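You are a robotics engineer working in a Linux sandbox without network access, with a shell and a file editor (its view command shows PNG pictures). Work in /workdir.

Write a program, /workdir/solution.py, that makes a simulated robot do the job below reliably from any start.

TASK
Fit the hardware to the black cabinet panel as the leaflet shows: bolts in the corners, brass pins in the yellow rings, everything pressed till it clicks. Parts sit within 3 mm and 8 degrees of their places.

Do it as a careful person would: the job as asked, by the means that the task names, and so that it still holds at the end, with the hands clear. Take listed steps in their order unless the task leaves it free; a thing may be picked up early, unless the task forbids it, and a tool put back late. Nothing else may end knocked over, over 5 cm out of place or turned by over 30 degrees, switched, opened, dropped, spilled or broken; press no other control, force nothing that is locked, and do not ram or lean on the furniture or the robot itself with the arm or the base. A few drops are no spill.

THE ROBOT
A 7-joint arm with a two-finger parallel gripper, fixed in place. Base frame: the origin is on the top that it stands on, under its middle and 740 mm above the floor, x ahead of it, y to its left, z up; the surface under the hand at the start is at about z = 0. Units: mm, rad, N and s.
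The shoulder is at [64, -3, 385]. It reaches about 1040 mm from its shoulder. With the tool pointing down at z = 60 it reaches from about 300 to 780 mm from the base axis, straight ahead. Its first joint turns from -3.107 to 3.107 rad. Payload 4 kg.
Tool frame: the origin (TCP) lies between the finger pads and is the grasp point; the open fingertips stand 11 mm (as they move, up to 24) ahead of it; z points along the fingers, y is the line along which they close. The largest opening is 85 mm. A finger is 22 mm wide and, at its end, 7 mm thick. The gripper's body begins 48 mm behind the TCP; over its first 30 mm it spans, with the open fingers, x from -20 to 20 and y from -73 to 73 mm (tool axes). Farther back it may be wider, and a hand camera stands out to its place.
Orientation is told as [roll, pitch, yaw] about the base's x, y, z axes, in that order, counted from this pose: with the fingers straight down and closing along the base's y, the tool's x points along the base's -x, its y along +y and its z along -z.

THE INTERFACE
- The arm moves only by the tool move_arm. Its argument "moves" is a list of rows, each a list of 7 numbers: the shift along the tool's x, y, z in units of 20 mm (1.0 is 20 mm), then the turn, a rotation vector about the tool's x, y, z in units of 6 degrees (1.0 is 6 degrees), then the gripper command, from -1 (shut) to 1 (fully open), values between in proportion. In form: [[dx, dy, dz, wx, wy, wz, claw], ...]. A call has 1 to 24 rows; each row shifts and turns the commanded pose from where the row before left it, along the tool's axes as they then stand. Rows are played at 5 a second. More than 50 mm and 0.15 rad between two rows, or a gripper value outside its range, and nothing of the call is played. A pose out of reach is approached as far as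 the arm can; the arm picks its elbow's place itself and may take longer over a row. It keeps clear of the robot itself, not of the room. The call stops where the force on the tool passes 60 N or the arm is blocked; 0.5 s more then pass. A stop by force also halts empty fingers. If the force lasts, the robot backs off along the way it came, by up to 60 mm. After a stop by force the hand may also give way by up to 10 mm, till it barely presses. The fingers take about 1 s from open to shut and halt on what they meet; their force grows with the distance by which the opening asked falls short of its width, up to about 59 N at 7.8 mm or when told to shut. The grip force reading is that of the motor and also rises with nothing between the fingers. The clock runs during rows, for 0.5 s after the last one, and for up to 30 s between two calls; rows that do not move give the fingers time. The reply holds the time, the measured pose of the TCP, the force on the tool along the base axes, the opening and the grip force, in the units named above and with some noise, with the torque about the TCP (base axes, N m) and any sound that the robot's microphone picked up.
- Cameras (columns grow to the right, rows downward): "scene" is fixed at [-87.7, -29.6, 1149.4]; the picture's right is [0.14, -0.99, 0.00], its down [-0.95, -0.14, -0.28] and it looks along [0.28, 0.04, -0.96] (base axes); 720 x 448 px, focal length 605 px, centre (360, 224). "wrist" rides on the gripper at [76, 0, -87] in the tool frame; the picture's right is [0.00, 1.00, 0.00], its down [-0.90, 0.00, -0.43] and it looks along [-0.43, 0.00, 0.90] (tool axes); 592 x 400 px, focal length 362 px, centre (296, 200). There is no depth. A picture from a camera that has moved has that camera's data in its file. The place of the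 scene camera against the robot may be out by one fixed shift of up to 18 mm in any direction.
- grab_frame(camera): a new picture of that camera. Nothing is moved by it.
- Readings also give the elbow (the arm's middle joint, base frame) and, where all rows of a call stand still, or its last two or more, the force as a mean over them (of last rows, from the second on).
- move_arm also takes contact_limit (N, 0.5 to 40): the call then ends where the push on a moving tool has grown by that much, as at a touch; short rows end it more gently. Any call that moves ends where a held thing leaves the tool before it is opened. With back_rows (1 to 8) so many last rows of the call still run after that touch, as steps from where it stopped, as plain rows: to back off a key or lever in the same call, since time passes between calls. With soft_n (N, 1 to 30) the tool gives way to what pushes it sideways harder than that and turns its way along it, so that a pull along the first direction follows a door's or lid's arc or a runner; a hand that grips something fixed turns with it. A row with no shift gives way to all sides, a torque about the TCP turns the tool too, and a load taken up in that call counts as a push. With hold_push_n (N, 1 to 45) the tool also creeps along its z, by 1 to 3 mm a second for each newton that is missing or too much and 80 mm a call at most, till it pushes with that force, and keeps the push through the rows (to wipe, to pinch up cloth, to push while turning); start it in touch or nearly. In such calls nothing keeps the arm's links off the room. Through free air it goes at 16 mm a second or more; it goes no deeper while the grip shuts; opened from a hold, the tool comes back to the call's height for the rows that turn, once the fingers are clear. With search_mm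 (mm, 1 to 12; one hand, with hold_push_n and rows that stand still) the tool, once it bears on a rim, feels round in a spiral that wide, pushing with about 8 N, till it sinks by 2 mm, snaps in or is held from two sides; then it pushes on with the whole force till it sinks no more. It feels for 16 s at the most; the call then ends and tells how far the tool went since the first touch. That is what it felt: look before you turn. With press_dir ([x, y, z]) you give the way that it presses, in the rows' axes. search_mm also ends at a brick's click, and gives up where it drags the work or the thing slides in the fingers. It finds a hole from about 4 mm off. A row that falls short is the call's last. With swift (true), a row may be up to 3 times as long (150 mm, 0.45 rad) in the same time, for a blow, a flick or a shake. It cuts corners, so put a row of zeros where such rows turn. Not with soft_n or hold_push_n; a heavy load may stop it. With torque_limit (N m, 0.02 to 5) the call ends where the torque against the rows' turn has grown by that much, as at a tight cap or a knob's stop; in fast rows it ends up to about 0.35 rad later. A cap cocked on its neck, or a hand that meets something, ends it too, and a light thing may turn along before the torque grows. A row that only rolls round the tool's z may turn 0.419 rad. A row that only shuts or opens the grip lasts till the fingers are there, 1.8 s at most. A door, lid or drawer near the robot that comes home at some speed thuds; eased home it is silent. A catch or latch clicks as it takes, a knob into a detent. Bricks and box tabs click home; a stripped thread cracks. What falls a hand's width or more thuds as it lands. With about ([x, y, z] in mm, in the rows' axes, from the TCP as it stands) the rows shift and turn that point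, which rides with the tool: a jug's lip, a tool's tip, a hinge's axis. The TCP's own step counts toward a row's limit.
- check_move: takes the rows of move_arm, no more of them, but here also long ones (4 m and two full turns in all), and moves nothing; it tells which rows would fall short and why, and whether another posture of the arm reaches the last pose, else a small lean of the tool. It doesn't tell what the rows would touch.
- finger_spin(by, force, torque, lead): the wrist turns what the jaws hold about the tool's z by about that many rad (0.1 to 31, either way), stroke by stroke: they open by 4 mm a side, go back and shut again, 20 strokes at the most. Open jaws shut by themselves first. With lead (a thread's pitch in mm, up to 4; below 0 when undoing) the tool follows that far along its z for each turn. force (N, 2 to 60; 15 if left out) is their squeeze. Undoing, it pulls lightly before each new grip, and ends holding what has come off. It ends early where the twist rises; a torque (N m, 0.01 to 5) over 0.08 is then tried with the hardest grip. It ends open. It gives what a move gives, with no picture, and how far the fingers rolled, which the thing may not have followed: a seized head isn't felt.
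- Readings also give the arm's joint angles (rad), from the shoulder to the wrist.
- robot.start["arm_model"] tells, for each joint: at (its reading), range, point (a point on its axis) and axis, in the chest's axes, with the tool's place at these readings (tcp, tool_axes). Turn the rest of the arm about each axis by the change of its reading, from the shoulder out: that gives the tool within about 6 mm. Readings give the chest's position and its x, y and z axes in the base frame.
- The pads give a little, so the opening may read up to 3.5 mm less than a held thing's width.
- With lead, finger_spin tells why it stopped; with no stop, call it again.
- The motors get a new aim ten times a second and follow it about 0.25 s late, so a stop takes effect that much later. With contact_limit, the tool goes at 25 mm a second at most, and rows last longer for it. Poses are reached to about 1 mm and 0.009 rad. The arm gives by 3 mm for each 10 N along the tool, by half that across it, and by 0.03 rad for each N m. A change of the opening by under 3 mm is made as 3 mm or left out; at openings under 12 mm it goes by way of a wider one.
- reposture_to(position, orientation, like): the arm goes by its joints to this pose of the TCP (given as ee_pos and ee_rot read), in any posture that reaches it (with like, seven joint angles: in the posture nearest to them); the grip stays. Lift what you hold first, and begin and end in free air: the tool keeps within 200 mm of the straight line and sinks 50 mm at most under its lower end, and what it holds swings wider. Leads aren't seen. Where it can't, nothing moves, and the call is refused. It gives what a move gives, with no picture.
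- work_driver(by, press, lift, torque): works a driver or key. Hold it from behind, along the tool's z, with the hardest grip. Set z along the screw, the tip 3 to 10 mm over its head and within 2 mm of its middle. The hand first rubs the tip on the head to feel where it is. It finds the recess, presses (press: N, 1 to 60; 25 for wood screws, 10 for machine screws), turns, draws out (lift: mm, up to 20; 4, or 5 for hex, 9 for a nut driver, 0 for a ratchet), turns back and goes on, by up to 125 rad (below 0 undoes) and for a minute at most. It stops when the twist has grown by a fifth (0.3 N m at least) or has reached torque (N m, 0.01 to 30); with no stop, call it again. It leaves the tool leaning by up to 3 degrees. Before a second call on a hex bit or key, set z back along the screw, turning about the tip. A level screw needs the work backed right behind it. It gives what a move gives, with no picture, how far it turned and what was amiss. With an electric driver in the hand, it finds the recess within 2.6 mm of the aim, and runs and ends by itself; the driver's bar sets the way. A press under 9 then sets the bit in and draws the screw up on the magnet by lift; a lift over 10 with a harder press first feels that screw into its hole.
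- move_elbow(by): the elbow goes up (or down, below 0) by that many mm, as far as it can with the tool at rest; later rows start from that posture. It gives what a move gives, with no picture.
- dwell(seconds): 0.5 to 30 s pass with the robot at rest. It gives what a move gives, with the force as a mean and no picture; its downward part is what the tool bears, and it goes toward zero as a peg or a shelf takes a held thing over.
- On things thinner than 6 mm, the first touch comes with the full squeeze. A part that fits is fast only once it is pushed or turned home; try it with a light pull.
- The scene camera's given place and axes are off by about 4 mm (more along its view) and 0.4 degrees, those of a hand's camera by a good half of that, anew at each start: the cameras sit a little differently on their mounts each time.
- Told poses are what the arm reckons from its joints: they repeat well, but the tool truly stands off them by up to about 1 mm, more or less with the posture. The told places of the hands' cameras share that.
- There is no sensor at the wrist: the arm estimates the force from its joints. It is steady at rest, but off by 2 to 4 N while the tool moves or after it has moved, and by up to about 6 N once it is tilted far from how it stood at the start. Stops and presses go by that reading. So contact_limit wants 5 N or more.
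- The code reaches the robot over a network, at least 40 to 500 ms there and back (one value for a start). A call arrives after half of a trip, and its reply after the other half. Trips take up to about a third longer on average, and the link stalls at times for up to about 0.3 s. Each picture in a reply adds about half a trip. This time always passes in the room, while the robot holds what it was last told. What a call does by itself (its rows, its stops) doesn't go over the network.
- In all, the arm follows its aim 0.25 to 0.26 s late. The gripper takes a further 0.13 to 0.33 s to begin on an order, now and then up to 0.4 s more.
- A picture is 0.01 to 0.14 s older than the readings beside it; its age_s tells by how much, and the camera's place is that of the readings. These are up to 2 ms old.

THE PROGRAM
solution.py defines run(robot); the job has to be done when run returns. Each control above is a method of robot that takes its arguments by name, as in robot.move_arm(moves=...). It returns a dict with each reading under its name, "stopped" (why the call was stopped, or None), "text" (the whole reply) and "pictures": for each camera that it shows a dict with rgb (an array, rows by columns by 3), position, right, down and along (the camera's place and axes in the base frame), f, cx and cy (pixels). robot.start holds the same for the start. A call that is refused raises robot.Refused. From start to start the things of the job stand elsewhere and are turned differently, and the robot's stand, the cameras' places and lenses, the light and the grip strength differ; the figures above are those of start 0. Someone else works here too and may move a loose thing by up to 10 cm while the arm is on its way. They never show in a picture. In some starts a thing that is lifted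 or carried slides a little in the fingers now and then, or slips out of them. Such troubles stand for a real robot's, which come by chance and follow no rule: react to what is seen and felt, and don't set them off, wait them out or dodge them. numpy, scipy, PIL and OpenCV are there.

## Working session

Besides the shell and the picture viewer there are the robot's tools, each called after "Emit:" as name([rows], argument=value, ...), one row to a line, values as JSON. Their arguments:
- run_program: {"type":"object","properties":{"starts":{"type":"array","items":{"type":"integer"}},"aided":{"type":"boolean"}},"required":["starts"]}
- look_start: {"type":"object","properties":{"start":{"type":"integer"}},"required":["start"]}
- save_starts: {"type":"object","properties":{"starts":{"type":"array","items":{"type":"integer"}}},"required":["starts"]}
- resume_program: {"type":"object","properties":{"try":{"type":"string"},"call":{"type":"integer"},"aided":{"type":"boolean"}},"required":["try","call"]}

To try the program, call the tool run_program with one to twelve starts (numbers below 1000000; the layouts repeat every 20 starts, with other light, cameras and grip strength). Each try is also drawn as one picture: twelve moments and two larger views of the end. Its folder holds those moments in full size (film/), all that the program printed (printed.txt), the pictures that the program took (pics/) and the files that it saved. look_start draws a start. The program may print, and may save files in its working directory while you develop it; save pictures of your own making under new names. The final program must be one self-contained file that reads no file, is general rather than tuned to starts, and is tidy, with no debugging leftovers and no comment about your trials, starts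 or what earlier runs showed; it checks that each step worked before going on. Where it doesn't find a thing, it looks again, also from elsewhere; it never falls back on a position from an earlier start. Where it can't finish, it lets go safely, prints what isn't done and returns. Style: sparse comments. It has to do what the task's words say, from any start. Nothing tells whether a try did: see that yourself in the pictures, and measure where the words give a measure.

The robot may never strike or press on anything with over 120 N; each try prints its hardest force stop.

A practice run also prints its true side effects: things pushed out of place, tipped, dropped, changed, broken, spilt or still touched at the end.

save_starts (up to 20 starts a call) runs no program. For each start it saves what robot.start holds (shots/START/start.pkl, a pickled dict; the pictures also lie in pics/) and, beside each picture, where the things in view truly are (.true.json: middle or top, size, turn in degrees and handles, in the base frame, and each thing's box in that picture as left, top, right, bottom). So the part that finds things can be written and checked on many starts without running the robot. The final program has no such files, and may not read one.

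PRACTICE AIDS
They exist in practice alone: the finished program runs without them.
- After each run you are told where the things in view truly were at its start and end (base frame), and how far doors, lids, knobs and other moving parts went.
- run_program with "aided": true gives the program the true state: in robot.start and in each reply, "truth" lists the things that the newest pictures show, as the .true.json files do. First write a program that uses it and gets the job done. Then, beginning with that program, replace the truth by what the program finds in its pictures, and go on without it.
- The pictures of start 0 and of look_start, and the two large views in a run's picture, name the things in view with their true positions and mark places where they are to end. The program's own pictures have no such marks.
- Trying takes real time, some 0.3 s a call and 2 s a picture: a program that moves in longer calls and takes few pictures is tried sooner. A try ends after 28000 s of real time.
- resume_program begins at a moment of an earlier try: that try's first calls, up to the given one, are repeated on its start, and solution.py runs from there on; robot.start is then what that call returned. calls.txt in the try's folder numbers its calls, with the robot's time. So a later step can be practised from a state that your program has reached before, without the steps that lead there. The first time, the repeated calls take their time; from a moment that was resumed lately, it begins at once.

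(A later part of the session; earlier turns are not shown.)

```bash
cd /workdir; cat src/i_find.py
```

```text
# ---------------------------------------------------------------- finding parts

SURE, CLOSE_ENOUGH, AT_HOME, DOUBTFUL = 0.45, 0.36, 0.28, 0.2


def ramp(x, low, high):
    return np.clip((x - low) / (high - low), 0, 1)


def colour_cast(views):
    """The panel's tint against its green, which is taken for the tint of the light."""
    spots = np.array([(x, y, PANEL) for x in range(-150, 151, 20) for y in range(-60, 41, 20)])
    seen = np.concatenate([sample(view.soft, view.project(spots))[view.sees(spots)] for view in views]) + 4
    return np.median(np.log(seen / seen[:, 1:2]), axis=0).astype(np.float32)


def colours(rgb, cast):
    """How pale, wooden, brassy and teal these pixels look."""
    r, g, b = np.moveaxis(rgb * np.exp(-cast * (1 - (rgb[..., 1:2] / 255) ** 2)), -1, 0)
    lit = ramp(g, 35, 65)
    pale = ramp(np.maximum(r, g) - b, 16 + 0.1 * g, 6 + 0.05 * g) * ramp(g - r, 12 + 0.2 * g, 6 + 0.12 * g) * lit
    wood = ramp(r - b, 12, 26) * ramp(r - g, 2, 10) * ramp(g, 50, 90) * ramp((g - b) / (g + 20), 0.5, 0.38)
    brass = ramp((g - b) / (g + 20), 0.22, 0.4) * ramp(r - g, -4, 6) * ramp(g, 25, 55)
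    teal = ramp(g - r, 12, 30) * ramp(b - r, 5, 20) * ramp(g - b, -15, -3)
    return np.stack([pale, wood, brass, teal], -1).astype(np.float32)


def standing_out(view, size):
    """How much brighter in red or darker in green each pixel is than what lies around it."""
    red, green = view.soft[..., 0], view.soft[..., 1]
    disk = cv2.getStructuringElement(cv2.MORPH_ELLIPSE, (size, size))
    brighter = cv2.morphologyEx(red, cv2.MORPH_TOPHAT, disk) / (red + 20)
    darker = cv2.morphologyEx(green, cv2.MORPH_BLACKHAT, disk) / (green + 20)
    return np.maximum(ramp(brighter, 0.02, 0.1), 0.6 * ramp(darker, 0.03, 0.1))


def furniture_edges(view):
    """The pixel places and normals of the furniture's edges in a view, with a tree of the places."""
    if view.furniture is None:
        _, _, uv, normals, _ = FIXED.edges(np.eye(4), view)
        uv, normals = (np.vstack([rows, np.zeros((3, 2))]) for rows in (uv, normals))
        view.furniture = uv, normals, cKDTree(uv)
    return view.furniture


def support(shape, T, views, boxes=()):
    """How well the views show the shape's edges, from 0 to 1; those that the furniture explains count little."""
    screens = box_planes(boxes) if len(boxes) else None
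    offsets = np.arange(-7, 8) / 2
    total, count = 0.0, 1e-6
    for view in views:
        _, _, uv, normal, weight = shape.edges(T, view, screens)
        if len(uv):
            shown = (edge_peaks(view, uv, normal, offsets) * np.exp(-0.5 * (offsets / 0.8) ** 2)).max(axis=1)
            places, normals, tree = furniture_edges(view)
            distance, k = tree.query(uv, 3)
            known = ((distance < 6) & (np.abs(np.sum((places[k] - uv[:, None]) * normals[k], axis=2)) < 2.5)
                     & (np.abs(np.sum(normals[k] * normal[:, None], axis=2)) > 0.93)).any(axis=1)
            total += weight @ np.where(known, np.minimum(shown, 0.35), shown)
            count += weight.sum()
    return total / count


class Relief:
    """Edges and colours of several views, laid on a stack of levels over a patch of the table."""

    CELL, RISE, LEVELS, WAYS = 1.5, 4.0, 14, 6

    def __init__(self, views, cast, low, high):
        self.low = np.asarray(low, float) - 75
        self.size = w, h = tuple(int(n) for n in (np.asarray(high) + 75 - self.low) / self.CELL)
        self.maps = np.zeros((self.WAYS + 4, self.LEVELS, h, w), np.uint8)
        layers = [self.features(view, cast) for view in views]
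        for level in range(self.LEVELS):
            total, z = np.zeros((3, h, w, 4), np.uint16), (level + 0.5) * self.RISE
            for view, groups in zip(views, layers):
                rim = (view.on_level((CORNERS[::2, :2] + 1) * view.centre, z)[:, :2] - self.low) / self.CELL
                (x0, y0), (x1, y1) = np.clip([rim.min(axis=0), rim.max(axis=0)], 0, self.size).astype(int)
                K = np.array([[view.f, 0, view.centre[0]], [0, view.f, view.centre[1]], [0, 0, 1]])
                corner = np.append(self.low + np.array([x0, y0]) * self.CELL, z)
                H = K @ view.C[:3, :3].T @ np.column_stack([EX * self.CELL, EY * self.CELL, corner - view.eye])
                for k, group in enumerate(groups if x1 > x0 and y1 > y0 else ()):
                    total[k, y0:y1, x0:x1] += cv2.warpPerspective(
                        group, H, (int(x1 - x0), int(y1 - y0)), flags=cv2.INTER_LINEAR | cv2.WARP_INVERSE_MAP)
            scale = np.float32(255) / np.maximum(total[2, ..., 3], 3)
            for k in range(self.WAYS + 4):
                self.maps[k, level] = total[k // 4, ..., k % 4] * scale
        x, y = np.meshgrid(np.arange(w), np.arange(h))
        self.places = np.dstack([x, y]) * self.CELL + self.low
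        self.inside = ((self.places >= low) & (self.places <= np.asarray(high) - 2)).all(axis=2)
        self.ground = ground(self.places[::2, ::2]).repeat(2, axis=0).repeat(2, axis=1)[:h, :w]

    def features(self, view, cast):
        cosine, sine = cv2.split(view.slopes)
        slope = np.hypot(cosine, sine) + 1e-6
        middle = view.on_level(view.centre, BOARD)
        scale = view.f / np.linalg.norm(view.eye - middle)
        maps = []
        uv, normals, _ = furniture_edges(view)
        for angle in np.arange(self.WAYS) * np.pi / self.WAYS:
            tx, ty = unit(view.project(middle + (np.cos(angle), np.sin(angle), 0)) - view.centre).tolist()
            across = np.maximum(cosine * (ty ** 2 - tx ** 2) - sine * (2 * tx * ty), 0)
            new = np.ones_like(slope)
            u, v = np.round(uv[np.abs(normals @ (tx, ty)) < 0.55]).astype(int).T
            new[v, u] = 0.35
            maps.append(across ** 2 / (slope * (slope + 0.8)) * cv2.erode(new, np.ones((4, 4))))
        tints = colours(view.soft, cast)
        tints[..., WOOD] *= standing_out(view, int(8 * scale) * 2 + 1)
        if scale > 1.7:
            maps = [cv2.dilate(layer, cv2.getStructuringElement(cv2.MORPH_CROSS, (3, 3))) for layer in maps]
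        u, v = np.meshgrid(np.arange(slope.shape[1]), np.arange(slope.shape[0]))
        ray = unit(view.on_level(np.dstack([u, v]), BOARD) - view.eye)
        weight = (255 * view.free * np.maximum(ray[..., 2] ** 8, 0.03)).astype(np.float32)
        layers = [(layer * weight + 0.5).astype(np.uint8) for layer in maps + list(cv2.split(tints)) + [1, 1]]
        return [cv2.merge(layers[k:k + 4]) for k in (0, 4, 8)]

    def leave_out(self, parts):
        free = self.inside.astype(np.uint8)
        for part in parts:
            for piece in part.kind.shape.pieces:
                outline = np.round((carry(part.T, piece)[:, :2] - self.low) / self.CELL).astype(np.int32)
                cv2.fillConvexPoly(free, cv2.convexHull(outline), 0)
        self.inside = free > 0

    def index(self, channel, points):
        x, y = np.round(points[..., :2] / self.CELL).astype(int).T
        level = np.clip(points[..., 2] // self.RISE, 0, self.LEVELS - 1).astype(int).T
        return (((channel.T * self.LEVELS + level) * self.size[1] + y) * self.size[0] + x).T

    def search(self, kind, lie, most):
        """The likeliest poses of a part that lies in a given way, as pairs of score and pose."""
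        T = kind.resting(lie, 0, 0, 0, 0)
        edges, angles, skin = top_view(kind.shape, T)
        period = np.pi if np.allclose(np.abs(lie[2]).max(), 1, atol=1e-3) and kind.twin and (
            kind.round or abs(lie[2, 2]) > 0.9) else 2 * np.pi
        yaws = np.linspace(0, period, int(period * kind.shape.radius / 3.5) + 6, endpoint=False)
        spins = np.array([turn(EZ * yaw) for yaw in yaws]).transpose(0, 2, 1)
        ways = np.round((angles + yaws[:, None]) * self.WAYS / np.pi).astype(int) % self.WAYS
        flat_maps, found = self.maps.ravel(), []
        reach = np.ones((int(kind.shape.radius / self.CELL) + 1,) * 2, np.uint8)
        for level in (TABLE, BOARD, RACK, PANEL):
            near = cv2.dilate((self.ground == level).astype(np.uint8), reach if level < RACK else None) > 0
            tint = self.maps[self.WAYS + kind.colour, min(int((level + skin[:, 2].mean()) // self.RISE), self.LEVELS - 1)]
            seeds = near & self.inside & (self.ground < level + 16) & (cv2.blur(tint, (4, 4)) > 70)
            seeds[::2, ::2] = seeds[1::2, 1::2] = False
            seeds = np.flatnonzero(seeds)
            best = np.zeros(len(seeds))
            best_yaw = np.zeros(len(seeds))
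            for yaw, at_edges, at_skin in zip(yaws, self.index(ways, edges @ spins + EZ * level), self.index(
                    np.array(self.WAYS + kind.colour), skin @ spins + EZ * level)):
                k = np.nonzero(flat_maps[seeds + at_edges[::4, None]].mean(axis=0) > 50)[0]
                score = (flat_maps[seeds[k] + at_edges[:, None]].mean(axis=0) / 255
                         * np.sqrt(flat_maps[seeds[k] + at_skin[:, None]].mean(axis=0) / 255))
                better = score > best[k]
                best[k[better]], best_yaw[k[better]] = score[better], yaw
            places = self.places.reshape(-1, 2)[seeds]
            for _ in range(most if len(seeds) else 0):
                k = np.argmax(best)
                if best[k] < 0.16:
                    break
                found.append((best[k], kind.resting(lie, *places[k], level, best_yaw[k])))
                best[np.linalg.norm(places - places[k], axis=1) < 0.5 * kind.shape.radius] = 0
        return found


def spread_evenly(weights, count):
    return np.searchsorted(np.cumsum(weights), (np.arange(count) + 0.5) / count * np.sum(weights))


def seen_skin(shape, T, eye, count):
    """Points on the faces that show toward the eye."""
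    ray = unit(carry(inv(T), eye) - shape.skin)
    weight = shape.skin_areas * np.maximum(np.sum(shape.skin_normals * ray, axis=1), 0)
    weight *= 0.2 + np.maximum(shape.skin_normals @ T[2, :3], 0) ** 2
    k = np.nonzero(weight > 1e-6)[0]
    k = k[~hidden(shape.skin[k], carry(inv(T), eye), shape.planes, shape.starts)]
    return carry(T, shape.skin[k[spread_evenly(weight[k], count)]])


def top_view(shape, T):
    """Edge points with their directions and face points of a shape as seen from above."""
    eye = np.array([0.0, 0.0, 2000.0])
    k, weight = shape.showing(carry(inv(T), eye))
    runs = shape.runs[k] @ T[:3, :3].T
    pick = spread_evenly(weight * np.linalg.norm(runs[:, :2], axis=1), 48)
    return carry(T, shape.points[k[pick]]), heading(runs[pick].T), seen_skin(shape, T, eye, 16)


def in_sight(points, view, screens):
    return view.sees(points) & ~hidden(points, view.eye, *box_planes(screens), slack=0.7)


def colour_match(kind, T, views, cast, screens):
    """How much of the part's face has its colour; a loose dowel also has to look the same along its length."""
    inside, ripple = [], []
    for view in views:
        points = seen_skin(kind.shape, T, view.eye, 30)
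        inside.extend(colours(sample(view.soft, view.project(points)), cast)[in_sight(points, view, screens), kind.colour])
        if kind.colour == WOOD and not kind.stands(T, kind.homes + kind.places):
            facing = unit(carry(inv(T), view.eye) * (1, 1, 0)) * 3.9
            for angle in (0, 0.5, -0.5):
                line = carry(T, turn(EZ * angle) @ facing + np.outer(np.arange(-8, 15, 1.5), EZ))
                light = np.log(sample(view.soft[..., 1], view.project(line)) + 10)
                ripple.extend(np.minimum(np.abs(np.diff(light)), 0.15)[in_sight(line, view, screens)[1:]])
    return float(np.mean(inside or [0]) * ramp(np.mean(ripple or [0]), 0.075, 0.035))


def lift_of(kind, T):
    """How far the part is from resting on the furniture: above it, or sunk into it if below 0."""
    points = carry(T, kind.shape.points[::3])
    near = FURNITURE[(np.abs(FURNITURE[:, :2, 3] - T[:2, 3]) < FURNITURE[:, 3, :2] + 100).all(axis=1)]
    out = np.abs(points[:, None] - near[:, :3, 3]) - near[:, 3, :3]
    return float(out.max(axis=2).min())


def nearest_rest(kind, T, within):
    """The pose of the part lying on level ground that is close to T, or None."""
    up, middle = T[2, :3], carry(T, kind.shape.middle)
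    options = []
    for lie in kind.lies:
        for flip in (1, -1) if kind.twin else (1,):
            rest = lie[2] * (flip, flip, 1)
            if kind.round:
                rest = np.append(unit(up[:2] + 1e-9) * np.hypot(*rest[:2]), rest[2])
            options.append(rest)
    rest = max(options, key=lambda rest: rest @ up)
    if rest @ up < np.cos(within):
        return None
    R = T[:3, :3] @ turn(np.cross(rest, up) / np.sinc(np.arccos(min(rest @ up, 1)) / np.pi))
    low = middle[2] + ((kind.shape.corners - kind.shape.middle) @ R[2]).min()
    level = min((TABLE, BOARD, RACK, PANEL), key=lambda z: abs(z - low))
    T = kind.resting(R, *middle[:2], level, 0)
    return T if abs(level - low) < 5 and abs(lift_of(kind, T)) < 1 else None


def examine(kind, guess, views, cast):
    """The part as the views show it near a guess, with a score from 0 to 1."""
    screens = nearby(FURNITURE, guess[:3, 3], kind.shape.radius + 50)
    level = stiffness((4, 4, 0.15), (0.006, 0.006, 0.3))
    T = fit(kind.shape, guess, views, stiffness(4, 0.25), screens)
    score = support(kind.shape, T, views, screens)
    if kind.stands(T, kind.homes + kind.places):
        return Part(kind, T, score * np.sqrt(colour_match(kind, T, views, cast, screens)))
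    score *= np.interp(lift_of(kind, T), [-6, -1.5, 1.5, 6], [0.3, 1, 1, 0.5])
    for start in (T, guess) if kind.round else (T,):
        rest = nearest_rest(kind, start, 25 * DEG if kind.round else 6 * DEG)
        if rest is not None:
            rest = fit(kind.shape, rest, views, level, screens, 3.0 if start is guess else 1.0)
            resting = support(kind.shape, rest, views, screens)
            if resting > score * (0.85 if kind.round else 0.95) and abs(lift_of(kind, rest)) < 1.5:
                T, score = rest, resting
    if T[2, 2] < -0.5 or (kind.round and abs(T[2, 2]) > 0.5):
        score *= 0.8
    return Part(kind, T, score * np.sqrt(colour_match(kind, T, views, cast, screens)))


def best_views(views, point, count=3):
    around = point + CORNERS[::2] * 12
    seeing = [view for view in views if view.sees(around).mean() > 0.6]
    return sorted(seeing, key=lambda view: np.linalg.norm((view.eye - point) * (2, 2, 1)))[:count]


def overlap(part, others):
    """Whether the part takes up the room of another; on its place it may reach over the one under it."""
    if part.kind.stands(part.T, part.kind.places):
        others = [other for other in others if other.kind is part.kind]
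    return any(np.linalg.norm(part.middle - other.middle) < part.kind.shape.radius + other.kind.shape.radius
               and clearance(part.boxes, other.boxes) < -2.5 for other in others)


def at_home(kind, home, views, cast):
    views = best_views(views, carry(home, kind.shape.middle))
    if not views:
        return Part(kind, home)
    screens = nearby(FURNITURE, home[:3, 3], kind.shape.radius + 50)
    T = fit(kind.shape, home, views, stiffness((1, 1, 0.5), 0.03), screens, 1.5)
    colour = colour_match(kind, T, views, cast, screens)
    return Part(kind, T, support(kind.shape, T, views, screens) * np.sqrt(colour))


def polish(part, views, cast):
    """The best fit near a part, also with the part turned end for end or tipped another way."""
    kind, dice = part.kind, np.random.default_rng(0)
    for n in range(20):
        middle, R = part.middle, part.T[:3, :3]
        if n < 6:
            R = (turn(EZ * np.pi), turn(R[:, 1] * np.pi))[n % 2] @ R
            middle = middle + R[:, 2] * (0, 4, -4)[n // 2]
        else:
            R, middle = turn(dice.normal(0, 0.2, 3)) @ R, middle + dice.normal(0, 1.5, 3)
        rival = examine(kind, pose(middle - R @ kind.shape.middle, R), views, cast)
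        if rival.score > part.score + 0.005:
            part = rival
    return part


def discover(views, cast, low, high, wanted, known, refuted=()):
    """The likeliest parts on a patch of the table, up to a wanted count of each kind, beside the known ones."""
    found, relief = [], None

    def short(kind):
        return wanted.get(kind, 0) - sum(part.kind is kind for part in found)

    def new(part):
        return not overlap(part, known + found) and not any(
            other.kind is part.kind and np.linalg.norm(other.middle - part.middle) < 10 for other in refuted)

    def accept(candidates, least):
        for part in sorted(candidates, key=lambda part: -part.score):
            if part.score > least and short(part.kind) > 0 and new(part):
                found.append(part)

    kinds = sorted(wanted, key=lambda kind: -kind.shape.radius)
    homes, places = ([(kind, T) for kind in kinds for T in getattr(kind, seats)
                      if (T[:2, 3] > low).all() and (T[:2, 3] < high).all()] for seats in ("homes", "places"))
    accept([at_home(kind, home, views, cast) for kind, home in homes], AT_HOME)
    accept([at_home(kind, T, views, cast) for kind, place in places for T in kind.started(place)], SURE)
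    candidates = []
    for unusual in (False, True):
        for kind in (kind for kind in kinds if short(kind) > 0):
            relief = relief or Relief(views, cast, low, high)
            relief.leave_out(known + found)
            guesses = [guess for lie in (kind.all_lies if unusual else kind.lies) for guess in relief.search(kind, lie, 30)]
            guesses = [(T, best_views(views, carry(T, kind.shape.middle))) for _, T in varied(kind, guesses, 50)]
            rough = [(examine(kind, T, seeing, cast), seeing) for T, seeing in guesses if seeing]
            fine = []
            for part, seeing in sorted(rough, key=lambda pair: -pair[0].score):
                if part.score > 0.12 and len(fine) < short(kind) + 2 and new(part) and not overlap(part, fine):
                    fine.append(polish(part, seeing, cast))
            candidates += fine
            accept(candidates, SURE)
    accept(candidates, DOUBTFUL)
    return found


def varied(kind, guesses, count):
    """The best guesses, with no more than a few on one spot."""
    kept, middles = [], np.zeros((0, 3))
    for score, T in sorted(guesses, key=lambda guess: -guess[0]):
        middle = carry(T, kind.shape.middle)
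        if np.sum(np.linalg.norm(middles - middle, axis=1) < kind.shape.radius) < 8 and len(kept) < count:
            kept.append((score, T))
            middles = np.vstack([middles, middle])
    return kept
```

```bash
cd /workdir; cat src/k_grasp.py
```

```text
# ---------------------------------------------------------------- choosing grasps

class Hold:
    """Two opposite faces of a part, given by the axis across them and the spans of the box between them."""

    def __init__(self, axis, *spans):
        low, high = np.array(spans, float).T
        self.axis, self.width, self.middle = axis, (high - low) @ axis, axis * (low + high) / 2
        sizes = (high - low) * (1 - axis)
        self.broad = np.sort(sizes)[1] >= 5
        counts = (sizes / (1.5 if self.broad else 0.5)).astype(int) + 1
        self.points = np.array(list(itertools.product(*map(np.linspace, low, high, counts)))) * (1 - axis)


HOLDS = {
    "dowel": [Hold(EX, (-3.9, 3.9), (0, 0), (-10.8, 16.8))],
    "bolt": [Hold(EX, (-3.9, 3.9), (0, 0), (1.6, 25.7))],
    "pin": [Hold(EX, (-3.9, 3.9), (0, 0), (1.3, 13))],
    "clip": [Hold(axis, (-14, 14), (-7, 7), (0, 16.2)) for axis in (EY, EX)],
    "plate": [Hold(axis, (-6, 6), (-20, 20), (0, 7.5)) for axis in (EX, EY)],
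    "hinge": [Hold(EX, (-9, 9), (-23.4, 25.8), (4, 18))],
    "hinge cover": [Hold(axis, (-8.7, 8.7), (-16.8, 16.8), (18, 26.4)) for axis in (EX, EY)],
    "hanger": [Hold(axis, (-18, 18), (-26, 26), (0, 16.5)) for axis in (EX, EY)],
    "hanger cover": [Hold(axis, (-20.8, 20.8), (-28.8, 28.8), (1, 20.5)) for axis in (EX, EY)],
}
# Holds that only do for moving a part to a better spot.
ROUGH_HOLDS = {
    "dowel": [Hold(EZ, (-2, 2), (-2, 2), (-12, 18))],
    "bolt": [Hold(EX, (-4.9, 4.9), (0, 0), (-8, 25)), Hold(EZ, (-2, 2), (-2, 2), (-10, 34.6))],
    "pin": [Hold(EX, (-4.9, 4.9), (0, 0), (-1, 11)), Hold(EZ, (-1.5, 1.5), (-1.5, 1.5), (-9, 14))],
    "clip": [Hold(EZ, (-10, 10), (-2, 2), (-9, 16.2))],
    "plate": [Hold(EX, (-25.2, 25.2), (-4, 4), (0, 3.8)), Hold(EZ, (-4, 4), (-20, 20), (0, 10.5))],
    "hinge": [Hold(EZ, (-5, 5), (-13, 13), (4, 22)), Hold(EX, (-8.5, 8.5), (-50, -23), (6, 13))],
    "hinge cover": [Hold(EZ, (-8, 8), (-16, 16), (18, 26.8))],
    "hanger": [Hold(EZ, (-16, 16), (-10, 10), (0, 18.5))],
    "hanger cover": [Hold(EZ, (-20, 20), (-28, 28), (1, 21))],
}
STARTED = {"dowel": 5.0, "pin": 3.0}


class Grasp:
    """A way to take a part at T: the tool's pose as it comes, its pose G in the part's frame once it holds."""

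    def __init__(self, cost, T, tool, G, width, opening):
        self.cost, self.T, self.tool, self.G, self.width, self.opening = cost, T, tool, G, width, opening
        self.entry = None


def same_poses(kind, T):
    """The poses that look like T and lend themselves to a grasp across the part's x axis."""
    if not kind.round:
        return [T]
    poses = []
    for end in (1, -1) if kind.twin else (1,):
        z, middle = T[:3, 2] * end, carry(T, kind.shape.middle)
        level = heading(z) + np.pi / 2 if abs(z[2]) < 0.999 else 0.0
        for yaw in level + np.arange(12) * np.pi / 12:
            x = np.array([np.cos(yaw), np.sin(yaw), 0])
            if abs(x @ z) < 0.2 and (z[2] > -0.7 or not kind.twin) and (abs(z[2]) > 0.9 or yaw == level):
                R = np.column_stack([unit(x - z * (x @ z)), unit(np.cross(z, x)), z])
                poses.append(pose(middle - R @ kind.shape.middle, R))
    return poses


def pad_places(hold, R):
    """Places of the tool with these axes in a part's frame, and how poorly each holds the part."""
    across, along = hold.points @ R[:, 0], hold.points @ R[:, 2]
    a, b = (grid.ravel() for grid in np.meshgrid(
        across.mean() + np.arange(-21, 21.1, 1.5), np.arange(along.min() + 2.5, along.max() + 4, 0.5)))
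    touch = (np.abs(across - a[:, None]) < 10.5) & (b[:, None] - along > 0.5) & (b[:, None] - along < 28)
    count = touch.sum(axis=1) + 1e-9
    centre = touch @ hold.points / count[:, None]
    spread = np.sqrt(np.maximum(touch @ np.sum(hold.points ** 2, axis=1) / count - np.sum(centre ** 2, axis=1), 1e-3))
    depth = np.max(np.where(touch, b[:, None] - along, 0), axis=1)
    cost = (5 / spread + 2 / (depth + 0.1) + np.linalg.norm(centre[:, :2], axis=1) / 8
            + np.abs(centre @ R[:, 0] - a) / 40 + hold.broad * 2 * ramp(depth, 5, 2.5))
    return hold.middle + np.outer(a, R[:, 0]) + np.outer(b - tip_reach(hold.width), R[:, 2]), cost


def pinches(T, hold, rest):
    """Tool axes, places and costs in a part's frame that suit it at T and keep off the panel with it at rest."""
    ups = np.array([T[2, :3], rest[2, :3]])
    if np.abs(ups @ hold.axis).max() > 0.62:
        return
    down = -unit(ups[1] - hold.axis * (ups[1] @ hold.axis))
    for pitch, side in itertools.product(np.arange(-70, 71, 10) * DEG, (1, -1)):
        z = turn(hold.axis * pitch) @ down
        R = np.column_stack([np.cross(side * hold.axis, z), side * hold.axis, z])
        leans = np.arccos(np.clip(-ups @ z, -1, 1))
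        if leans.max() > 73 * DEG or leans.sum() > np.arccos(np.clip(ups[0] @ ups[1], -1, 1)) + 85 * DEG:
            continue
        places, cost = pad_places(hold, R)
        heights = places @ ups[1] - PANEL
        keep = ((heights + lowest(rest @ pose(R=R), finger_boxes(hold.width)) > 0.7) & (cost < 7)
                & (heights + lowest(rest @ pose(R=R), body_boxes(hold.width + 9)) > 6))
        if keep.any():
            yield R, places[keep], cost[keep] + leans @ (0.4, 1)


def grasps(kind, T, obstacles, rest, rough=False):
    """The ways to take a part at T, best first; rough ones may twist it square as the fingers shut."""
    found = []
    obstacles = nearby(obstacles, T[:3, 3], 450)
    for T, hold in itertools.product(same_poses(kind, T), HOLDS[kind.name] + ROUGH_HOLDS[kind.name] * rough):
        boxes = kind.shape.boxes
        jutting = boxes[boxes[:, 3, :3] @ hold.axis + np.abs((boxes[:, :3, 3] - hold.middle) @ hold.axis)
                        > hold.width / 2 + 0.15]
        skews = (0,) if not rough else (0, 10, -10) if hold.width > 20 else (0, 12, -12, 24, -24, 34, -34)
        tips, body = finger_boxes(hold.width), body_boxes(hold.width + 9)
        for (R, places, cost), skew in itertools.product(pinches(T, hold, rest), skews):
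            G = pose(places.mean(axis=0), R)
            shifts = places - G[:3, 3]
            centre = pose(carry(T, hold.middle + hold.points.mean(axis=0)))
            squared = centre @ flat(0, 0, 0, skew * DEG) @ inv(centre) @ T
            tool, moves = squared @ G, shifts @ squared[:3, :3].T
            spare = clearances(placed(tool, body), obstacles, moves, 20)
            cost = cost + abs(skew) / 15 + np.where(spare > 5, 3 / np.maximum(spare, 5), np.inf)
            cost[clearances(placed(G, tips), jutting, shifts, 3) < 0.8] = np.inf
            best = None
            for extra, penalty in ((9, 0), (5, 0.5), (14, 0.5), (20, 0.7))[:4 if skew else 2]:
                if cost.min() + penalty >= (best.cost if best else np.inf):
                    break
                spread = placed(tool, finger_boxes(hold.width + extra))
                spare = np.minimum(clearances(np.concatenate([placed(tool, tips), spread]), obstacles, moves, 3),
                                   clearances(spread, placed(T, boxes if skew else jutting), moves, 3))
                total = cost + penalty + np.where(spare > 0.7, 0.5 / np.maximum(spare, 0.7), np.inf)
                k = np.argmin(total)
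                if total[k] < (best.cost if best else np.inf):
                    best = Grasp(total[k], T, shifted(tool, moves[k]), shifted(G, shifts[k]), hold.width, hold.width + extra)
            if best:
                found.append(best)
    return sorted(found, key=lambda grasp: grasp.cost)


class Planner:
    """Finds grasps that the arm can reach both where a part lies and where it has to go."""

    def __init__(self, kin, obstacles, failed=()):
        self.kin, self.obstacles, self.failed = kin, obstacles, failed

    def pose_cost(self, tool, opening):
        strain = self.kin.strain(tool)
        if not np.isfinite(strain):
            return np.inf
        body = clearance(placed(tool, body_boxes(opening)), self.obstacles, 20)
        if body < 5 or clearance(placed(tool, finger_boxes(opening)), self.obstacles, 3) < 0.4:
            return np.inf
        return 1.5 * strain + 3 / body

    def free(self, tool, shift, boxes, least=0.4):
        """Whether the tool with these boxes can make a straight move."""
        moves = np.outer(np.linspace(0.15, 1, 7), shift)
        return (np.isfinite(self.kin.strain(shifted(tool, shift)))
                and clearances(placed(tool, boxes), self.obstacles, moves, 3).min() > least)

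    def way_out(self, tool, opening, length=30):
        """A straight way for the open hand to or from a pose, or None."""
        for way in (-tool[:3, 2], unit(EZ - tool[:3, 2]), EZ):
            if way[2] > 0.55 and self.free(tool, way * length, hand_boxes(opening)):
                return way * length
        return None

    def way_round(self, tool, boxes):
        """The level shift that takes the hand and its load out from under whatever overhangs them."""
        for length, angle in itertools.product((0, 30, 55, 85), np.arange(12) * np.pi / 6):
            shift = turn(EZ * angle) @ EX * length
            column = shift + np.outer(np.arange(0, 121, 10), EZ)
            if (clearances(placed(tool, boxes), self.obstacles, column[2:], 9).min() > 5
                    and (not length or self.free(tool, shift, boxes, 2))):
                return shift
        return np.zeros(3)

    def pick_cost(self, grasp):
        strain = self.kin.strain(grasp.tool)
        if np.isfinite(strain) and self.free(grasp.tool, EZ * 25, hand_boxes(grasp.width)):
            grasp.entry = self.way_out(grasp.tool, grasp.opening)
        repeats = sum(shift < 5 and angle < 0.12 for shift, angle in (apart(grasp.tool, T) for T in self.failed))
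        return np.inf if grasp.entry is None else grasp.cost + 1.5 * strain + 2 * repeats

    def seat_cost(self, tool, width, short):
        return self.pose_cost(shifted(tool, EZ * short), width + 7) + 0.5 * self.kin.strain(shifted(tool, EZ * 40))

    def seat(self, kind, place, G, width, short=None):
        """The cost and the pose of the easiest way round to bring a part, held so, a little short of its place."""
        count = 24 if kind.round else 2 if kind.twin else 1
        seats = [place @ flat(0, 0, 0, k * 2 * np.pi / count) for k in range(count)]
        costs = [self.seat_cost(T @ G, width, short or STARTED.get(kind.name, 1)) for T in seats]
        return min(costs), seats[int(np.argmin(costs))]

    def direct(self, kind, T, place):
        """The cost and the grasp for taking a part straight to its place; no grasp if there is none."""
        best = np.inf, None
        for grasp in grasps(kind, T, self.obstacles, shifted(place, EZ * STARTED.get(kind.name, 0))):
            if grasp.cost < best[0]:
                cost = self.pick_cost(grasp)
                cost += self.seat(kind, place, grasp.G, grasp.width)[0] if cost < best[0] else 0
                best = min(best, (cost, grasp), key=lambda option: option[0])
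        return best

    def picks(self, kind, T, rest, rough, count):
        return cheapest([(self.pick_cost(grasp), grasp) for grasp in grasps(kind, T, self.obstacles, rest, rough)[:40]], count)

    def spots(self, kind, rest):
        """The shifts and turns that take a part at rest to free room on the panel."""
        for x, y, yaw in itertools.product((0, -70, 70), (-15, 20), np.arange(12) * np.pi / 6):
            spot = flat(x, y, 0, yaw)
            if clearance(placed(shifted(spot @ rest, EZ * 30), kind.shape.boxes), self.obstacles) > 20:
                yield spot

    def stagings(self, kind, T, place, rest, rough):
        seconds = grasps(kind, rest, FLOORS, shifted(place, EZ * STARTED.get(kind.name, 0)))[:16]
        seconds = cheapest([(grasp.cost + self.seat(kind, place, grasp.G, grasp.width)[0], grasp) for grasp in seconds], 3)
        firsts = self.picks(kind, T, rest, rough, 4) if seconds else []
        for spot in self.spots(kind, rest) if firsts else ():
            then = min(cost + self.pose_cost(spot @ grasp.tool, grasp.opening) for cost, grasp in seconds)
            for cost, grasp in firsts:
                yield then + 0.3 * (cost + self.pose_cost(spot @ rest @ grasp.G, grasp.width + 7)), grasp, spot @ rest

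    def staged(self, kind, T, place):
        """The cost, the grasp and the pose on the panel from which a part is easier to fit."""
        for rough in (False, True):
            rests = [kind.resting(lie, 0, 0, PANEL, 0) for lie in kind.lies]
            best = cheapest([option for rest in rests for option in self.stagings(kind, T, place, rest, rough)], 1)
            if best:
                return best[0]
        return np.inf, None, None

    def parking(self, kind, axes, G, width):
        """A pose over the panel in which a part, held so and with these axes, can be let go; or None."""
        rest = kind.resting(axes, 0, 0, PANEL, 0)
        rest = shifted(rest, EZ * max(0.0, PANEL + 1 - lowest(rest @ G, finger_boxes(width + 7)),
                                      PANEL + 6 - lowest(rest @ G, body_boxes(width + 7))))
        best = cheapest([(self.pose_cost(spot @ rest @ G, width + 7), spot @ rest) for spot in self.spots(kind, rest)], 1)
        return best[0][1] if best else None

    def tumbled(self, kind, T):
        """A grasp and a pose over the panel that bring an overturned part as far toward upright as may be."""
        options = []
        for cost, grasp in self.picks(kind, T, kind.resting(T[:3, :3], 0, 0, PANEL, 0), True, 40):
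            for lean, bank in itertools.product(np.arange(-30, 76, 15) * DEG, np.arange(-45, 46, 15) * DEG):
                tool = pose(R=turn(EX * bank) @ tool_axes(0, lean))
                part = tool @ inv(grasp.G)
                drop = carry(part, kind.shape.corners)[:, 2].min() - lowest(tool, hand_boxes(grasp.width + 7))
                if drop < 25:
                    tilt = np.arccos(np.clip(part[2, 2], -1, 1))
                    options.append((8 * tilt + 0.5 * cost + max(drop, 0) / 8 + abs(bank), grasp, part[:3, :3]))
        for _, grasp, axes in cheapest(options, 12):
            rest = self.parking(kind, axes, grasp.G, grasp.width)
            if rest is not None:
                return grasp, rest
        return None, None

    def shove(self, kind, T):
        """The tool's pose and its shift for pushing a part into more room with the shut fingers, or None."""
        boxes, corners, middle = placed(T, kind.shape.boxes), carry(T, kind.shape.corners), carry(T, kind.shape.middle)
        floor = ground(middle)
        walls = self.obstacles[corners_of(self.obstacles)[..., 2].max(axis=1) > floor + 2]
        options = []
        for angle, length in itertools.product(np.arange(16) * np.pi / 8, (20, 35, 50)):
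            way = turn(EZ * angle) @ EX
            room = clearances(boxes, walls, np.outer(np.linspace(0, length, 8), way), 25)
            if room.min() < min(room[0], 1) - 0.7 or ground(middle + way * (length + 12)) != floor:
                continue
            for quarter, lean, aside in itertools.product(range(4), (0, 30 * DEG), (0, 5, -5)):
                R = tool_axes(angle + quarter * np.pi / 2, lean)
                tips = corners_of(placed(pose(R=R), finger_boxes(0)[[0, 3]])).reshape(-1, 3)
                back = ((corners - middle) @ way).min() - 3 - (tips @ way).max()
                beside = aside - tips.mean(axis=0) @ np.cross(EZ, way)
                tool = pose(middle + way * back + np.cross(EZ, way) * beside, R)
                tool[2, 3] = floor + 1.5 - tips[:, 2].min()
                cost = self.pose_cost(tool, 0) + 30 / (max(room[-1], 0) + 2) + length / 30 + abs(aside) / 5 + lean
                if np.isfinite(cost) and self.free(tool, way * (length + 3), hand_boxes(0)) and self.free(
                        tool, EZ * 30, hand_boxes(0)):
                    options.append((cost, (tool, way * (length + 3))))
        return cheapest(options, 1)[0][1] if options else None
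```

```bash
cd /workdir; cat src/l_work.py src/m_job.py
```

```text
# ---------------------------------------------------------------- handling

# How far over its seat a part is when it first can touch, and when it has surely gone in.
DEPTHS = {"dowel": (12, 9.7), "bolt": (10, 7.5), "pin": (9, 6.8), "clip": (9, 6.5), "plate": (10, 7.5), "hinge": (7, 6),
          "hinge cover": (4.5, 5), "hanger": (10, 7.5), "hanger cover": (17.5, 5)}
# Where a part is tried after each look at it: away from the camera, which judges that way worst, and across.
POKES = [[(0, 0), (1.4, 0), (-1.4, 0)], [(0, 0), (0, 1.2), (0, -1.2), (2.8, 0), (-2.8, 0)],
         [(0, 0), (1.4, 1.2), (-1.4, -1.2), (1.4, -1.2), (-1.4, 1.2)]]


def slack(view, point):
    """How far the holes near a point show off their places; the arm's reckoning is out by that much."""
    found, places = find_holes(view, 2)
    weight = 1 / (1 + (np.linalg.norm(HOLE_TOPS[found] - point, axis=1) / 50) ** 4)
    return weight @ (view.on_level(places, PANEL) - HOLE_TOPS[found]) / (weight.sum() + 0.2)


def pose_in_hand(shape, guess, view, tool):
    """The pose of a held part, which may have slid or swung between the pads."""
    pads = tool @ pose(EZ * (tip_reach(view.gap) - 5))
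    trust = stiffness((1.0, 0.15, 1.0), (0.004, 0.03, 0.004), tool[:3, :3])
    near = fit(shape, guess, [view], trust, (), 2.5)
    fits = [fit(shape, pads @ pose((x, 0, z), turn(EY * pitch)) @ inv(pads) @ guess, [view], trust / 2, (), 2.5)
            for x, z, pitch in itertools.product((0, 4, -4), (0, 4, -4, 8), (0, 0.15, -0.15, 0.35, -0.35))]

    def merit(T):
        shift, angle = apart(T, near)
        return support(shape, T, [view]) * (1 - min(0.25, shift / 10 + angle) - 0.08 * (T is not near))

    return max([near] + fits, key=merit)


class Hand:
    """Takes parts, sets them down, puts them in and presses on them."""

    def __init__(self, bench):
        self.bench, self.arm = bench, bench.arm
        self.part = self.held = None
        self.failed = []

    def planner(self, part):
        return Planner(self.arm.kin, self.bench.obstacles(part), self.failed)

    @property
    def load(self):
        return placed(self.held, self.part.kind.shape.boxes)

    def pick(self, part, grasp):
        arm, shape = self.arm, part.kind.shape
        self.failed.append(grasp.tool)
        arm.opening = grasp.opening
        arm.travel(shifted(grasp.tool, grasp.entry), self.bench.obstacles())
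        view, screens = arm.look(), nearby(FURNITURE, part.middle, 100)
        T = fit(shape, grasp.T, [view], stiffness((1.2, 1.2, 0.4), (0.01, 0.01, 0.04)), screens, 2.0)
        seen = support(shape, T, [view], screens)
        log('pick',part.kind.name,'w %.0f/%.0f lean %.0f cost %.1f'%(grasp.width,grasp.opening,lean_of(grasp.tool),grasp.cost),'seen %.2f of %.2f'%(seen,part.score),'moved',carry(T,shape.middle)-carry(grasp.T,shape.middle),'%.1f deg'%(apart(T,grasp.T)[1]/DEG),view.name)
        keep(view,[(shape,grasp.T),(shape,T)],carry(T,shape.middle))
        if seen < 0.25 or apart(T, grasp.T)[0] > 3:
            raise Trouble("the part has moved")
        tool = T @ inv(grasp.T) @ grasp.tool
        going = arm.line(shifted(tool, grasp.entry * 0.3), contact_limit=14) and arm.glide(tool, contact_limit=14)
        for _ in range(2):
            going = going and apart(arm.T, tool)[0] > 1.2 and arm.glide(tool, contact_limit=14)
        if apart(arm.T, tool)[0] > (2.2 if part.kind.round else 3.2):
            sh(arm,'met')
            arm.line(shifted(arm.T, grasp.entry))
            raise Trouble("the fingers met something")
        ray = carry(T, shape.middle) - view.eye
        rise = self.feel_floor(tool) if part.kind.round else 0.0
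        offset = (arm.T[:3, 3] - tool[:3, 3] - rise * ray / min(ray[2], -0.6 * np.linalg.norm(ray))) @ tool[:3, :3]
        if not arm.take(grasp.width):
            sh(arm,'empty')
            arm.line(shifted(arm.T, grasp.entry))
            raise Trouble("the fingers did not find the part")
        sh(arm,'gripped')
        self.part, self.held = part, shifted(inv(grasp.G), -offset * (1, 0, 1))
        if not arm.line(shifted(arm.aim, EZ * 25), 9):
            raise Trouble("the part did not come up")
        self.failed.pop()

    def feel_floor(self, tool):
        """Touches a floor that the fingertips are just over; gives how much higher it is than reckoned."""
        arm, fingers = self.arm, finger_boxes(self.arm.opening)
        bottom = lowest(tool, fingers)
        floor = min((TABLE, BOARD, RACK, PANEL), key=lambda level: abs(level - bottom))
        if clearance(placed(shifted(tool, -EZ * 2), fingers), FURNITURE) > 0 or bottom - floor > 2:
            return 0.0
        idle = arm.force[2]
        self.push(tool[2, 3] + floor - bottom - 2, 6, (tool, idle), 1.2)
        rise = lowest(arm.T, fingers) - floor if arm.force[2] - idle > 5 else 0.0
        log('  floor rise %.1f F %.1f lag %.1f'%(lowest(arm.T, fingers) - floor,arm.force[2]-idle,arm.T[2,3]-arm.aim[2,3]))
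        arm.line(shifted(arm.aim, EZ * (arm.T[2, 3] - arm.aim[2, 3])))
        return float(np.clip(rise, -1.5, 1.5))

    def look_in_hand(self):
        """Corrects how the part sits in the fingers; gives the view."""
        arm, view = self.arm, self.arm.look()
        guess=arm.T@self.held; shape=self.part.kind.shape
        T = pose_in_hand(self.part.kind.shape, arm.T @ self.held, view, arm.T)
        log('inhand','%.2f>%.2f'%(support(shape,guess,[view]),support(shape,T,[view])),(T[:3,3]-guess[:3,3])@arm.T[:3,:3],turn_of(T[:3,:3]@guess[:3,:3].T)@arm.T[:3,:3]/DEG,'truth',truth_off(view,self.part.kind,T),view.name)
        keep(view,[(shape,guess),(shape,T)],carry(T,shape.middle))
        self.held = inv(arm.T) @ T
        return view

    def let_go(self):
        arm, part = self.arm, self.part
        arm.holding, self.part = None, None
        part.T = arm.T @ self.held
        arm.line(arm.T)
        arm.release()
        way = self.planner(part).way_out(arm.T, arm.opening)
        arm.line(shifted(arm.aim, EZ * 30 if way is None else way))

    def put_down(self, rest):
        arm = self.arm
        arm.travel(shifted(rest, EZ * 20) @ inv(self.held), self.bench.obstacles(self.part), self.load)
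        self.look_in_hand()
        tool = rest @ inv(self.held)
        if np.isinf(self.planner(self.part).pose_cost(shifted(tool, EZ * 3), arm.gap + 7)):
            tool = arm.T
        bottom = min(lowest(tool, hand_boxes(arm.gap + 7)), carry(tool @ self.held, self.part.kind.shape.corners)[:, 2].min())
        if arm.line(shifted(tool, EZ * (PANEL + 4 - bottom)), contact_limit=12):
            self.push(tool[2, 3] + PANEL - 0.5 - bottom, 5, (arm.T, arm.force[2]))
        self.let_go()

    def set_down_here(self):
        """Lowers the held part till it touches, and lets go."""
        arm = self.arm
        drop = lowest(arm.T, np.concatenate([hand_boxes(arm.gap), self.load])) - ground(arm.T[:3, 3])
        arm.line(shifted(arm.T, -EZ * max(drop, 0.1)), 10, contact_limit=7)
        self.let_go()

    def shove(self, part, tool, shift):
        arm = self.arm
        arm.opening = 0.0
        arm.travel(shifted(tool, EZ * 30), self.bench.obstacles())
        arm.grip(0)
        if arm.line(shifted(tool, EZ * 8), contact_limit=10) and arm.glide(tool, contact_limit=10):
            arm.line(shifted(arm.aim, shift), 10, contact_limit=12)
            part.T = shifted(part.T, (arm.T[:3, 3] - tool[:3, 3]) * (1, 1, 0))
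            arm.line(shifted(arm.T, -2 * unit(shift)))
        sh(arm,'shoved')
        arm.line(shifted(arm.T, EZ * 30))

    def push(self, floor, force, free, step=2.5):
        """Presses straight down till a click, a force or a height of the tool; free is a reading just before it touched."""
        arm, (start, idle), clicks = self.arm, free, self.arm.clicks
        while arm.clicks == clicks and arm.T[2, 3] > floor + 0.4 and arm.force[2] - idle < force:
            drift = 0.7 * (start[:3, 3] - arm.T[:3, 3]) * (1, 1, 0)
            down = np.clip(min((force - arm.force[2] + idle) / 3, arm.T[2, 3] - floor), 1, step)
            going = arm.line(shifted(arm.aim, drift - EZ * down))
            log('    push h %.1f'%(arm.T[2,3]-floor),'aim %.1f'%(arm.aim[2,3]-floor),'F',np.round(arm.force-idle*EZ),'xy',(arm.T-start)[:2,3],'gap',arm.gap)
            if not going or arm.aim[2, 3] < floor - force / 2:
                break

    def hover(self, place):
        """Brings the held part just over its place; gives the tool's pose with the part seated."""
        arm, kind, planner = self.arm, self.part.kind, self.planner(self.part)
        touch, entered = DEPTHS[kind.name]
        over, seat = EZ * (touch + 14), None
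        for _ in range(4):
            for short in (None, entered - 1.2):
                if seat is None or np.isinf(planner.seat_cost(seat @ inv(self.held), arm.gap, entered - 1.2)):
                    cost, seat = planner.seat(kind, place, inv(self.held), arm.gap, short)
                    seat = seat if np.isfinite(cost) else None
            if seat is None:
                break
            tool = shifted(seat, over) @ inv(self.held)
            shift, angle = apart(arm.T, tool)
            if shift > 25 or angle > 0.3:
                detour = planner.way_round(tool, np.concatenate([hand_boxes(arm.gap), self.load]))
                arm.travel(shifted(tool, detour), planner.obstacles, self.load)
            if apart(arm.aim, tool)[0] > 0.1 and not arm.line(tool, contact_limit=14):
                break
            off = slack(self.look_in_hand(), place[:3, 3])
            log('slack',off)
            shift, angle = apart(tool @ self.held, shifted(seat, over))
            if shift < 3 and angle < 0.08 and np.isfinite(planner.seat_cost(seat @ inv(self.held), arm.gap, entered - 1.2)):
                return shifted(seat, off) @ inv(self.held)
        raise Trouble("the part sits badly in the fingers")

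    def poke(self, tool):
        """Lowers the held part toward a pose of the tool and, if it goes in, pushes it on; true if it went in."""
        arm, kind, clicks = self.arm, self.part.kind, self.arm.clicks
        touch, entered = DEPTHS[kind.name]
        for height in (7, 4, 2):
            if not arm.glide(shifted(tool, EZ * (touch + height)), contact_limit=10):
                log('stopped on the way',arm.T[2,3]-tool[2,3])
                arm.line(shifted(arm.T, EZ * 4))
                return False
        floor = tool[2, 3] + max(PANEL - lowest(tool, finger_boxes(arm.gap)), -1.5)
        log('poke floor %.1f'%(floor-tool[2,3]),'lean %.0f'%lean_of(tool),arm.T[:3,3]-tool[:3,3],'%.3f'%apart(arm.T,tool)[1],np.round(arm.force))
        idle = arm.force[2]
        self.push(max(floor, tool[2, 3] + entered - 1.5), 11, (tool, idle), 1.5)
        blocked = arm.T[2, 3] > tool[2, 3] + entered
        if arm.clicks == clicks and not blocked:
            aslant = kind.round and abs(self.held[2, 2]) < np.cos(25 * DEG)
            self.push(floor, 13 if aslant else 50, (arm.T, idle), 1.5)
            blocked = kind.name in RESTS_ON and arm.force[2] - idle > 48
        log('blocked at' if blocked and arm.clicks==clicks else 'entered to','%.1f'%(arm.T[2,3]-tool[2,3]),'F %.0f'%(arm.force[2]-idle))
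        if arm.clicks > clicks or not blocked:
            return True
        arm.line(shifted(arm.T, EZ * 4))
        return False

    def insert(self, place):
        """Puts the held part into its place and lets go of it; true if it clicked."""
        arm, clicks = self.arm, self.arm.clicks
        for pokes in POKES:
            tool = self.hover(place)
            axes = turn(EZ * heading(place[:3, 3] - (tool @ CAMERA)[:3, 3]))
            if any(self.poke(shifted(tool, axes[:, :2] @ poke)) for poke in pokes):
                self.let_go()
                return arm.clicks > clicks
            arm.line(shifted(arm.aim, EZ * 10))
            if self.part.kind.name == "hanger cover":
                self.held = self.held @ flat(0, 0, 0, np.pi)
        raise Trouble("the part does not go in")

    def press(self, part, place):
        """Presses the part home with the tips of the shut fingers; true at a click."""
        arm, planner = self.arm, self.planner(part)
        top = carry(place, EZ * part.kind.shape.corners[:, 2].max())
        leans = np.array([0, 6, -6, 12, -12, 18, -18, 27, -27, 36]) * DEG
        options = []
        for yaw, lean in itertools.product(np.arange(24) * np.pi / 12, leans):
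            R = tool_axes(yaw, lean)
            tool = pose(top - R @ (-10.5 * np.sign(lean), 0, tip_reach(0)), R)
            cost = abs(lean) * 6 + planner.pose_cost(tool, 0) + arm.kin.strain(shifted(tool, EZ * 40))
            if np.isfinite(cost):
                options.append((cost + 0.1 * np.abs(arm.kin.solve(tool) - arm.q).max(), tool))
        if not options:
            raise Trouble("the part can't be pressed")
        tool = cheapest(options, 1)[0][1]
        arm.opening = 0.0
        height = max(carry(part.T, part.kind.shape.corners)[:, 2].max() - top[2], 2) + 4
        arm.travel(shifted(tool, EZ * (height + 20)), self.bench.obstacles())
        arm.grip(0)
        for over in (6, 0):
            arm.glide(shifted(tool, EZ * (height + over)), contact_limit=10)
        log('press lean %.0f'%lean_of(tool),arm.T[:3,3]-tool[:3,3])
        clicks = arm.clicks
        self.push(tool[2, 3] - 1.5, 56, (arm.T, arm.force[2]))
        arm.line(shifted(tool, EZ * 35))
        return arm.clicks > clicks

    def recover(self):
        """Leaves the hand empty and clear after a mishap."""
        arm = self.arm
        if arm.holding:
            rest = self.planner(self.part).parking(self.part.kind, (arm.T @ self.held)[:3, :3], inv(self.held), arm.gap)
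            with contextlib.suppress(Trouble):
                if rest is not None:
                    self.put_down(rest)
        for _ in range(3):
            with contextlib.suppress(Trouble):
                if arm.holding:
                    self.set_down_here()
        if self.part:
            self.part.T = arm.T @ self.held
            self.bench.strike_off(self.part)
            self.part = None
            arm.release()
        arm.line(arm.raised(arm.T, hand_boxes(arm.gap), 80), contact_limit=20)


# ---------------------------------------------------------------- the job

ATTEMPTS = 20


def on_panel(part):
    return (np.abs(part.middle[:2]) < (200, 130)).all()


class Job:
    """Works through the leaflet's steps; done holds the fitted parts by their kind's name and their place's number."""

    def __init__(self, arm, done):
        self.arm, self.done = arm, done
        self.bench = Bench(arm)
        self.hand = Hand(self.bench)
        self.pops = 0

    def plan(self, part, place):
        """The cost, the grasp, and the pose to lay the part down in first, if any."""
        planner = self.hand.planner(part)
        cost, grasp = planner.direct(part.kind, part.T, place)
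        staged = planner.staged(part.kind, part.T, place) if cost > 4.5 else (np.inf, None, None)
        log('plan',part.kind.name,part.middle,'%.1f %.1f'%(cost,staged[0]))
        return staged if staged[0] + (2.0 if on_panel(part) else 0.3) < cost else (cost, grasp, None)

    def choose(self, kind, place):
        """The loose part that is easiest to fit; one that is on the panel already comes first."""
        bench = self.bench
        if bench.last_seen is not None or not bench.loose(kind):
            bench.find_missing()
        loose = bench.loose(kind)
        loose = [part for part in loose if kind.stands(part.T, [place])] or list(filter(on_panel, loose)) or loose
        if len(loose) < 2:
            return next(iter(loose), None)
        return min(loose, key=lambda part: self.plan(part, place)[0])

    def is_in(self, part, place, views):
        bench, middle = self.bench, carry(place, part.kind.shape.middle)
        return (bench.stands_at(part, place, views)
                or bench.stands_at(part, place, bench.close_views(middle, 150 + part.kind.shape.radius)))

    def clear_away(self, part, place):
        """Takes other loose parts that lie about the place to the middle of the panel."""
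        room = placed(place, part.kind.shape.boxes)
        for other in list(self.bench.parts):
            if other is not part and not other.fitted and on_panel(other) and clearance(other.boxes, room) < 22:
                if self.bench.locate(other):
                    grasp, rest = self.hand.planner(other).tumbled(other.kind, other.T)
                    if grasp:
                        self.hand.pick(other, grasp)
                        self.hand.put_down(rest)

    def advance(self, part, place):
        """Takes a part one step toward its place; true once it has clicked in there."""
        hand, kind = self.hand, part.kind
        self.clear_away(part, place)
        if not self.bench.locate(part):
            raise Trouble("the part is not where it was")
        _, grasp, rest = self.plan(part, place)
        if grasp is None and not kind.round:
            grasp, rest = hand.planner(part).tumbled(kind, part.T)
        misses = sum(np.linalg.norm(tool[:3, 3] - part.middle) < 45 for tool in hand.failed)
        if (grasp is None or misses > 2) and not kind.stands(part.T, kind.homes + kind.places):
            shove = hand.planner(part).shove(kind, part.T)
            if shove:
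                hand.failed.clear()
                hand.shove(part, *shove)
                return False
        if grasp is None:
            if kind.stands(part.T, [place]):
                return hand.press(part, place)
            raise Trouble("there is no way to take the part")
        hand.pick(part, grasp)
        if rest is not None:
            hand.put_down(rest)
            return False
        clicked = hand.insert(place)
        is_in = self.is_in(part, place, [self.arm.look()])
        return clicked or (is_in and hand.press(part, place))

    def install(self, kind, n):
        """Works at one place till a part has clicked in there or a fitted one is heard to come out; false on giving up."""
        part, place = None, kind.places[n]
        log('=====',kind.name,place[:2,3],self.arm.reply['time'],'cpu %.0f'%time.process_time())
        self.hand.failed.clear()
        for attempt in range(1, ATTEMPTS):
            try:
                if attempt % 8 == 0:
                    self.bench.start_afresh([part] if part else [])
                if part not in self.bench.loose(kind):
                    part = self.choose(kind, place)
                if part is None:
                    return False
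                if self.advance(part, place):
                    part.T, part.fitted = place @ flat(0, 0, 0, heading((inv(place) @ part.T)[:, 0])), True
                    self.done[kind.name, n] = part
                    return True
            except (Trouble, ValueError) as trouble:
                print(f"{kind.name}: {trouble}")
                log('TROUBLE',trouble if isinstance(trouble,Trouble) else __import__('traceback').format_exc())
                self.hand.recover()
            if self.arm.pops > self.pops:
                return True
        return False

    def due(self, given_up):
        """The first place in the leaflet's order that is open and has what it rests on."""
        return next(((kind, n) for kind in KINDS for n in range(len(kind.places))
                     if (kind.name, n) not in [*self.done, *given_up]
                     and (kind.name not in RESTS_ON or (RESTS_ON[kind.name], n) in self.done)), None)

    def fit_all(self):
        given_up = []
        while self.due(given_up):
            kind, n = self.due(given_up)
            if not self.install(kind, n) or self.arm.pops > 10:
                given_up.append((kind.name, n))
            if self.arm.pops > self.pops:
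                self.check_all()

    def still_in(self, part, place, views):
        return self.is_in(part, place, best_views(views, part.middle)) or (
            self.bench.locate(part) and part.kind.stands(part.T, [place]))

    def check_all(self):
        """Looks the fitted parts over: one that is gone is loose again, one that may stand proud is pressed again."""
        log('===== check',self.arm.reply['time'],'cpu %.0f'%time.process_time())
        popped, self.pops = self.arm.pops > self.pops, self.arm.pops
        views = self.bench.survey([(-140, -70), (-140, 60), (0, 60), (140, 60), (140, -70), (0, -70)], 220)
        for (name, n), part in list(self.done.items()):
            place = part.kind.places[n]
            covered = any(RESTS_ON.get(other) == name for other, k in self.done if k == n)
            baseless = name in RESTS_ON and (RESTS_ON[name], n) not in self.done
            if baseless or ((popped or not covered) and not self.still_in(part, place, views)):
                part.fitted = False
                del self.done[name, n]
            elif not covered and (popped or (part.middle - carry(place, part.kind.shape.middle))[2] > 4.5):
                with contextlib.suppress(Trouble):
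                    self.hand.press(part, place)

    def work(self):
        try:
            self.fit_all()
            self.check_all()
            self.fit_all()
        finally:
            self.hand.recover()


def run(robot):
    arm, done = Arm(robot), {}
    try:
        Job(arm, done).work()
        arm.opening = 85.0
        arm.line(arm.raised(arm.T, hand_boxes(85), 150))
    except Exception as error:
        log(__import__('traceback').format_exc())
        print(f"Stopped: {error}")
    left = [f"{kind.name} {n + 1}" for kind in KINDS for n in range(len(kind.homes)) if (kind.name, n) not in done]
    print("Not done: " + ", ".join(left) if left else "All parts are fitted.")
```

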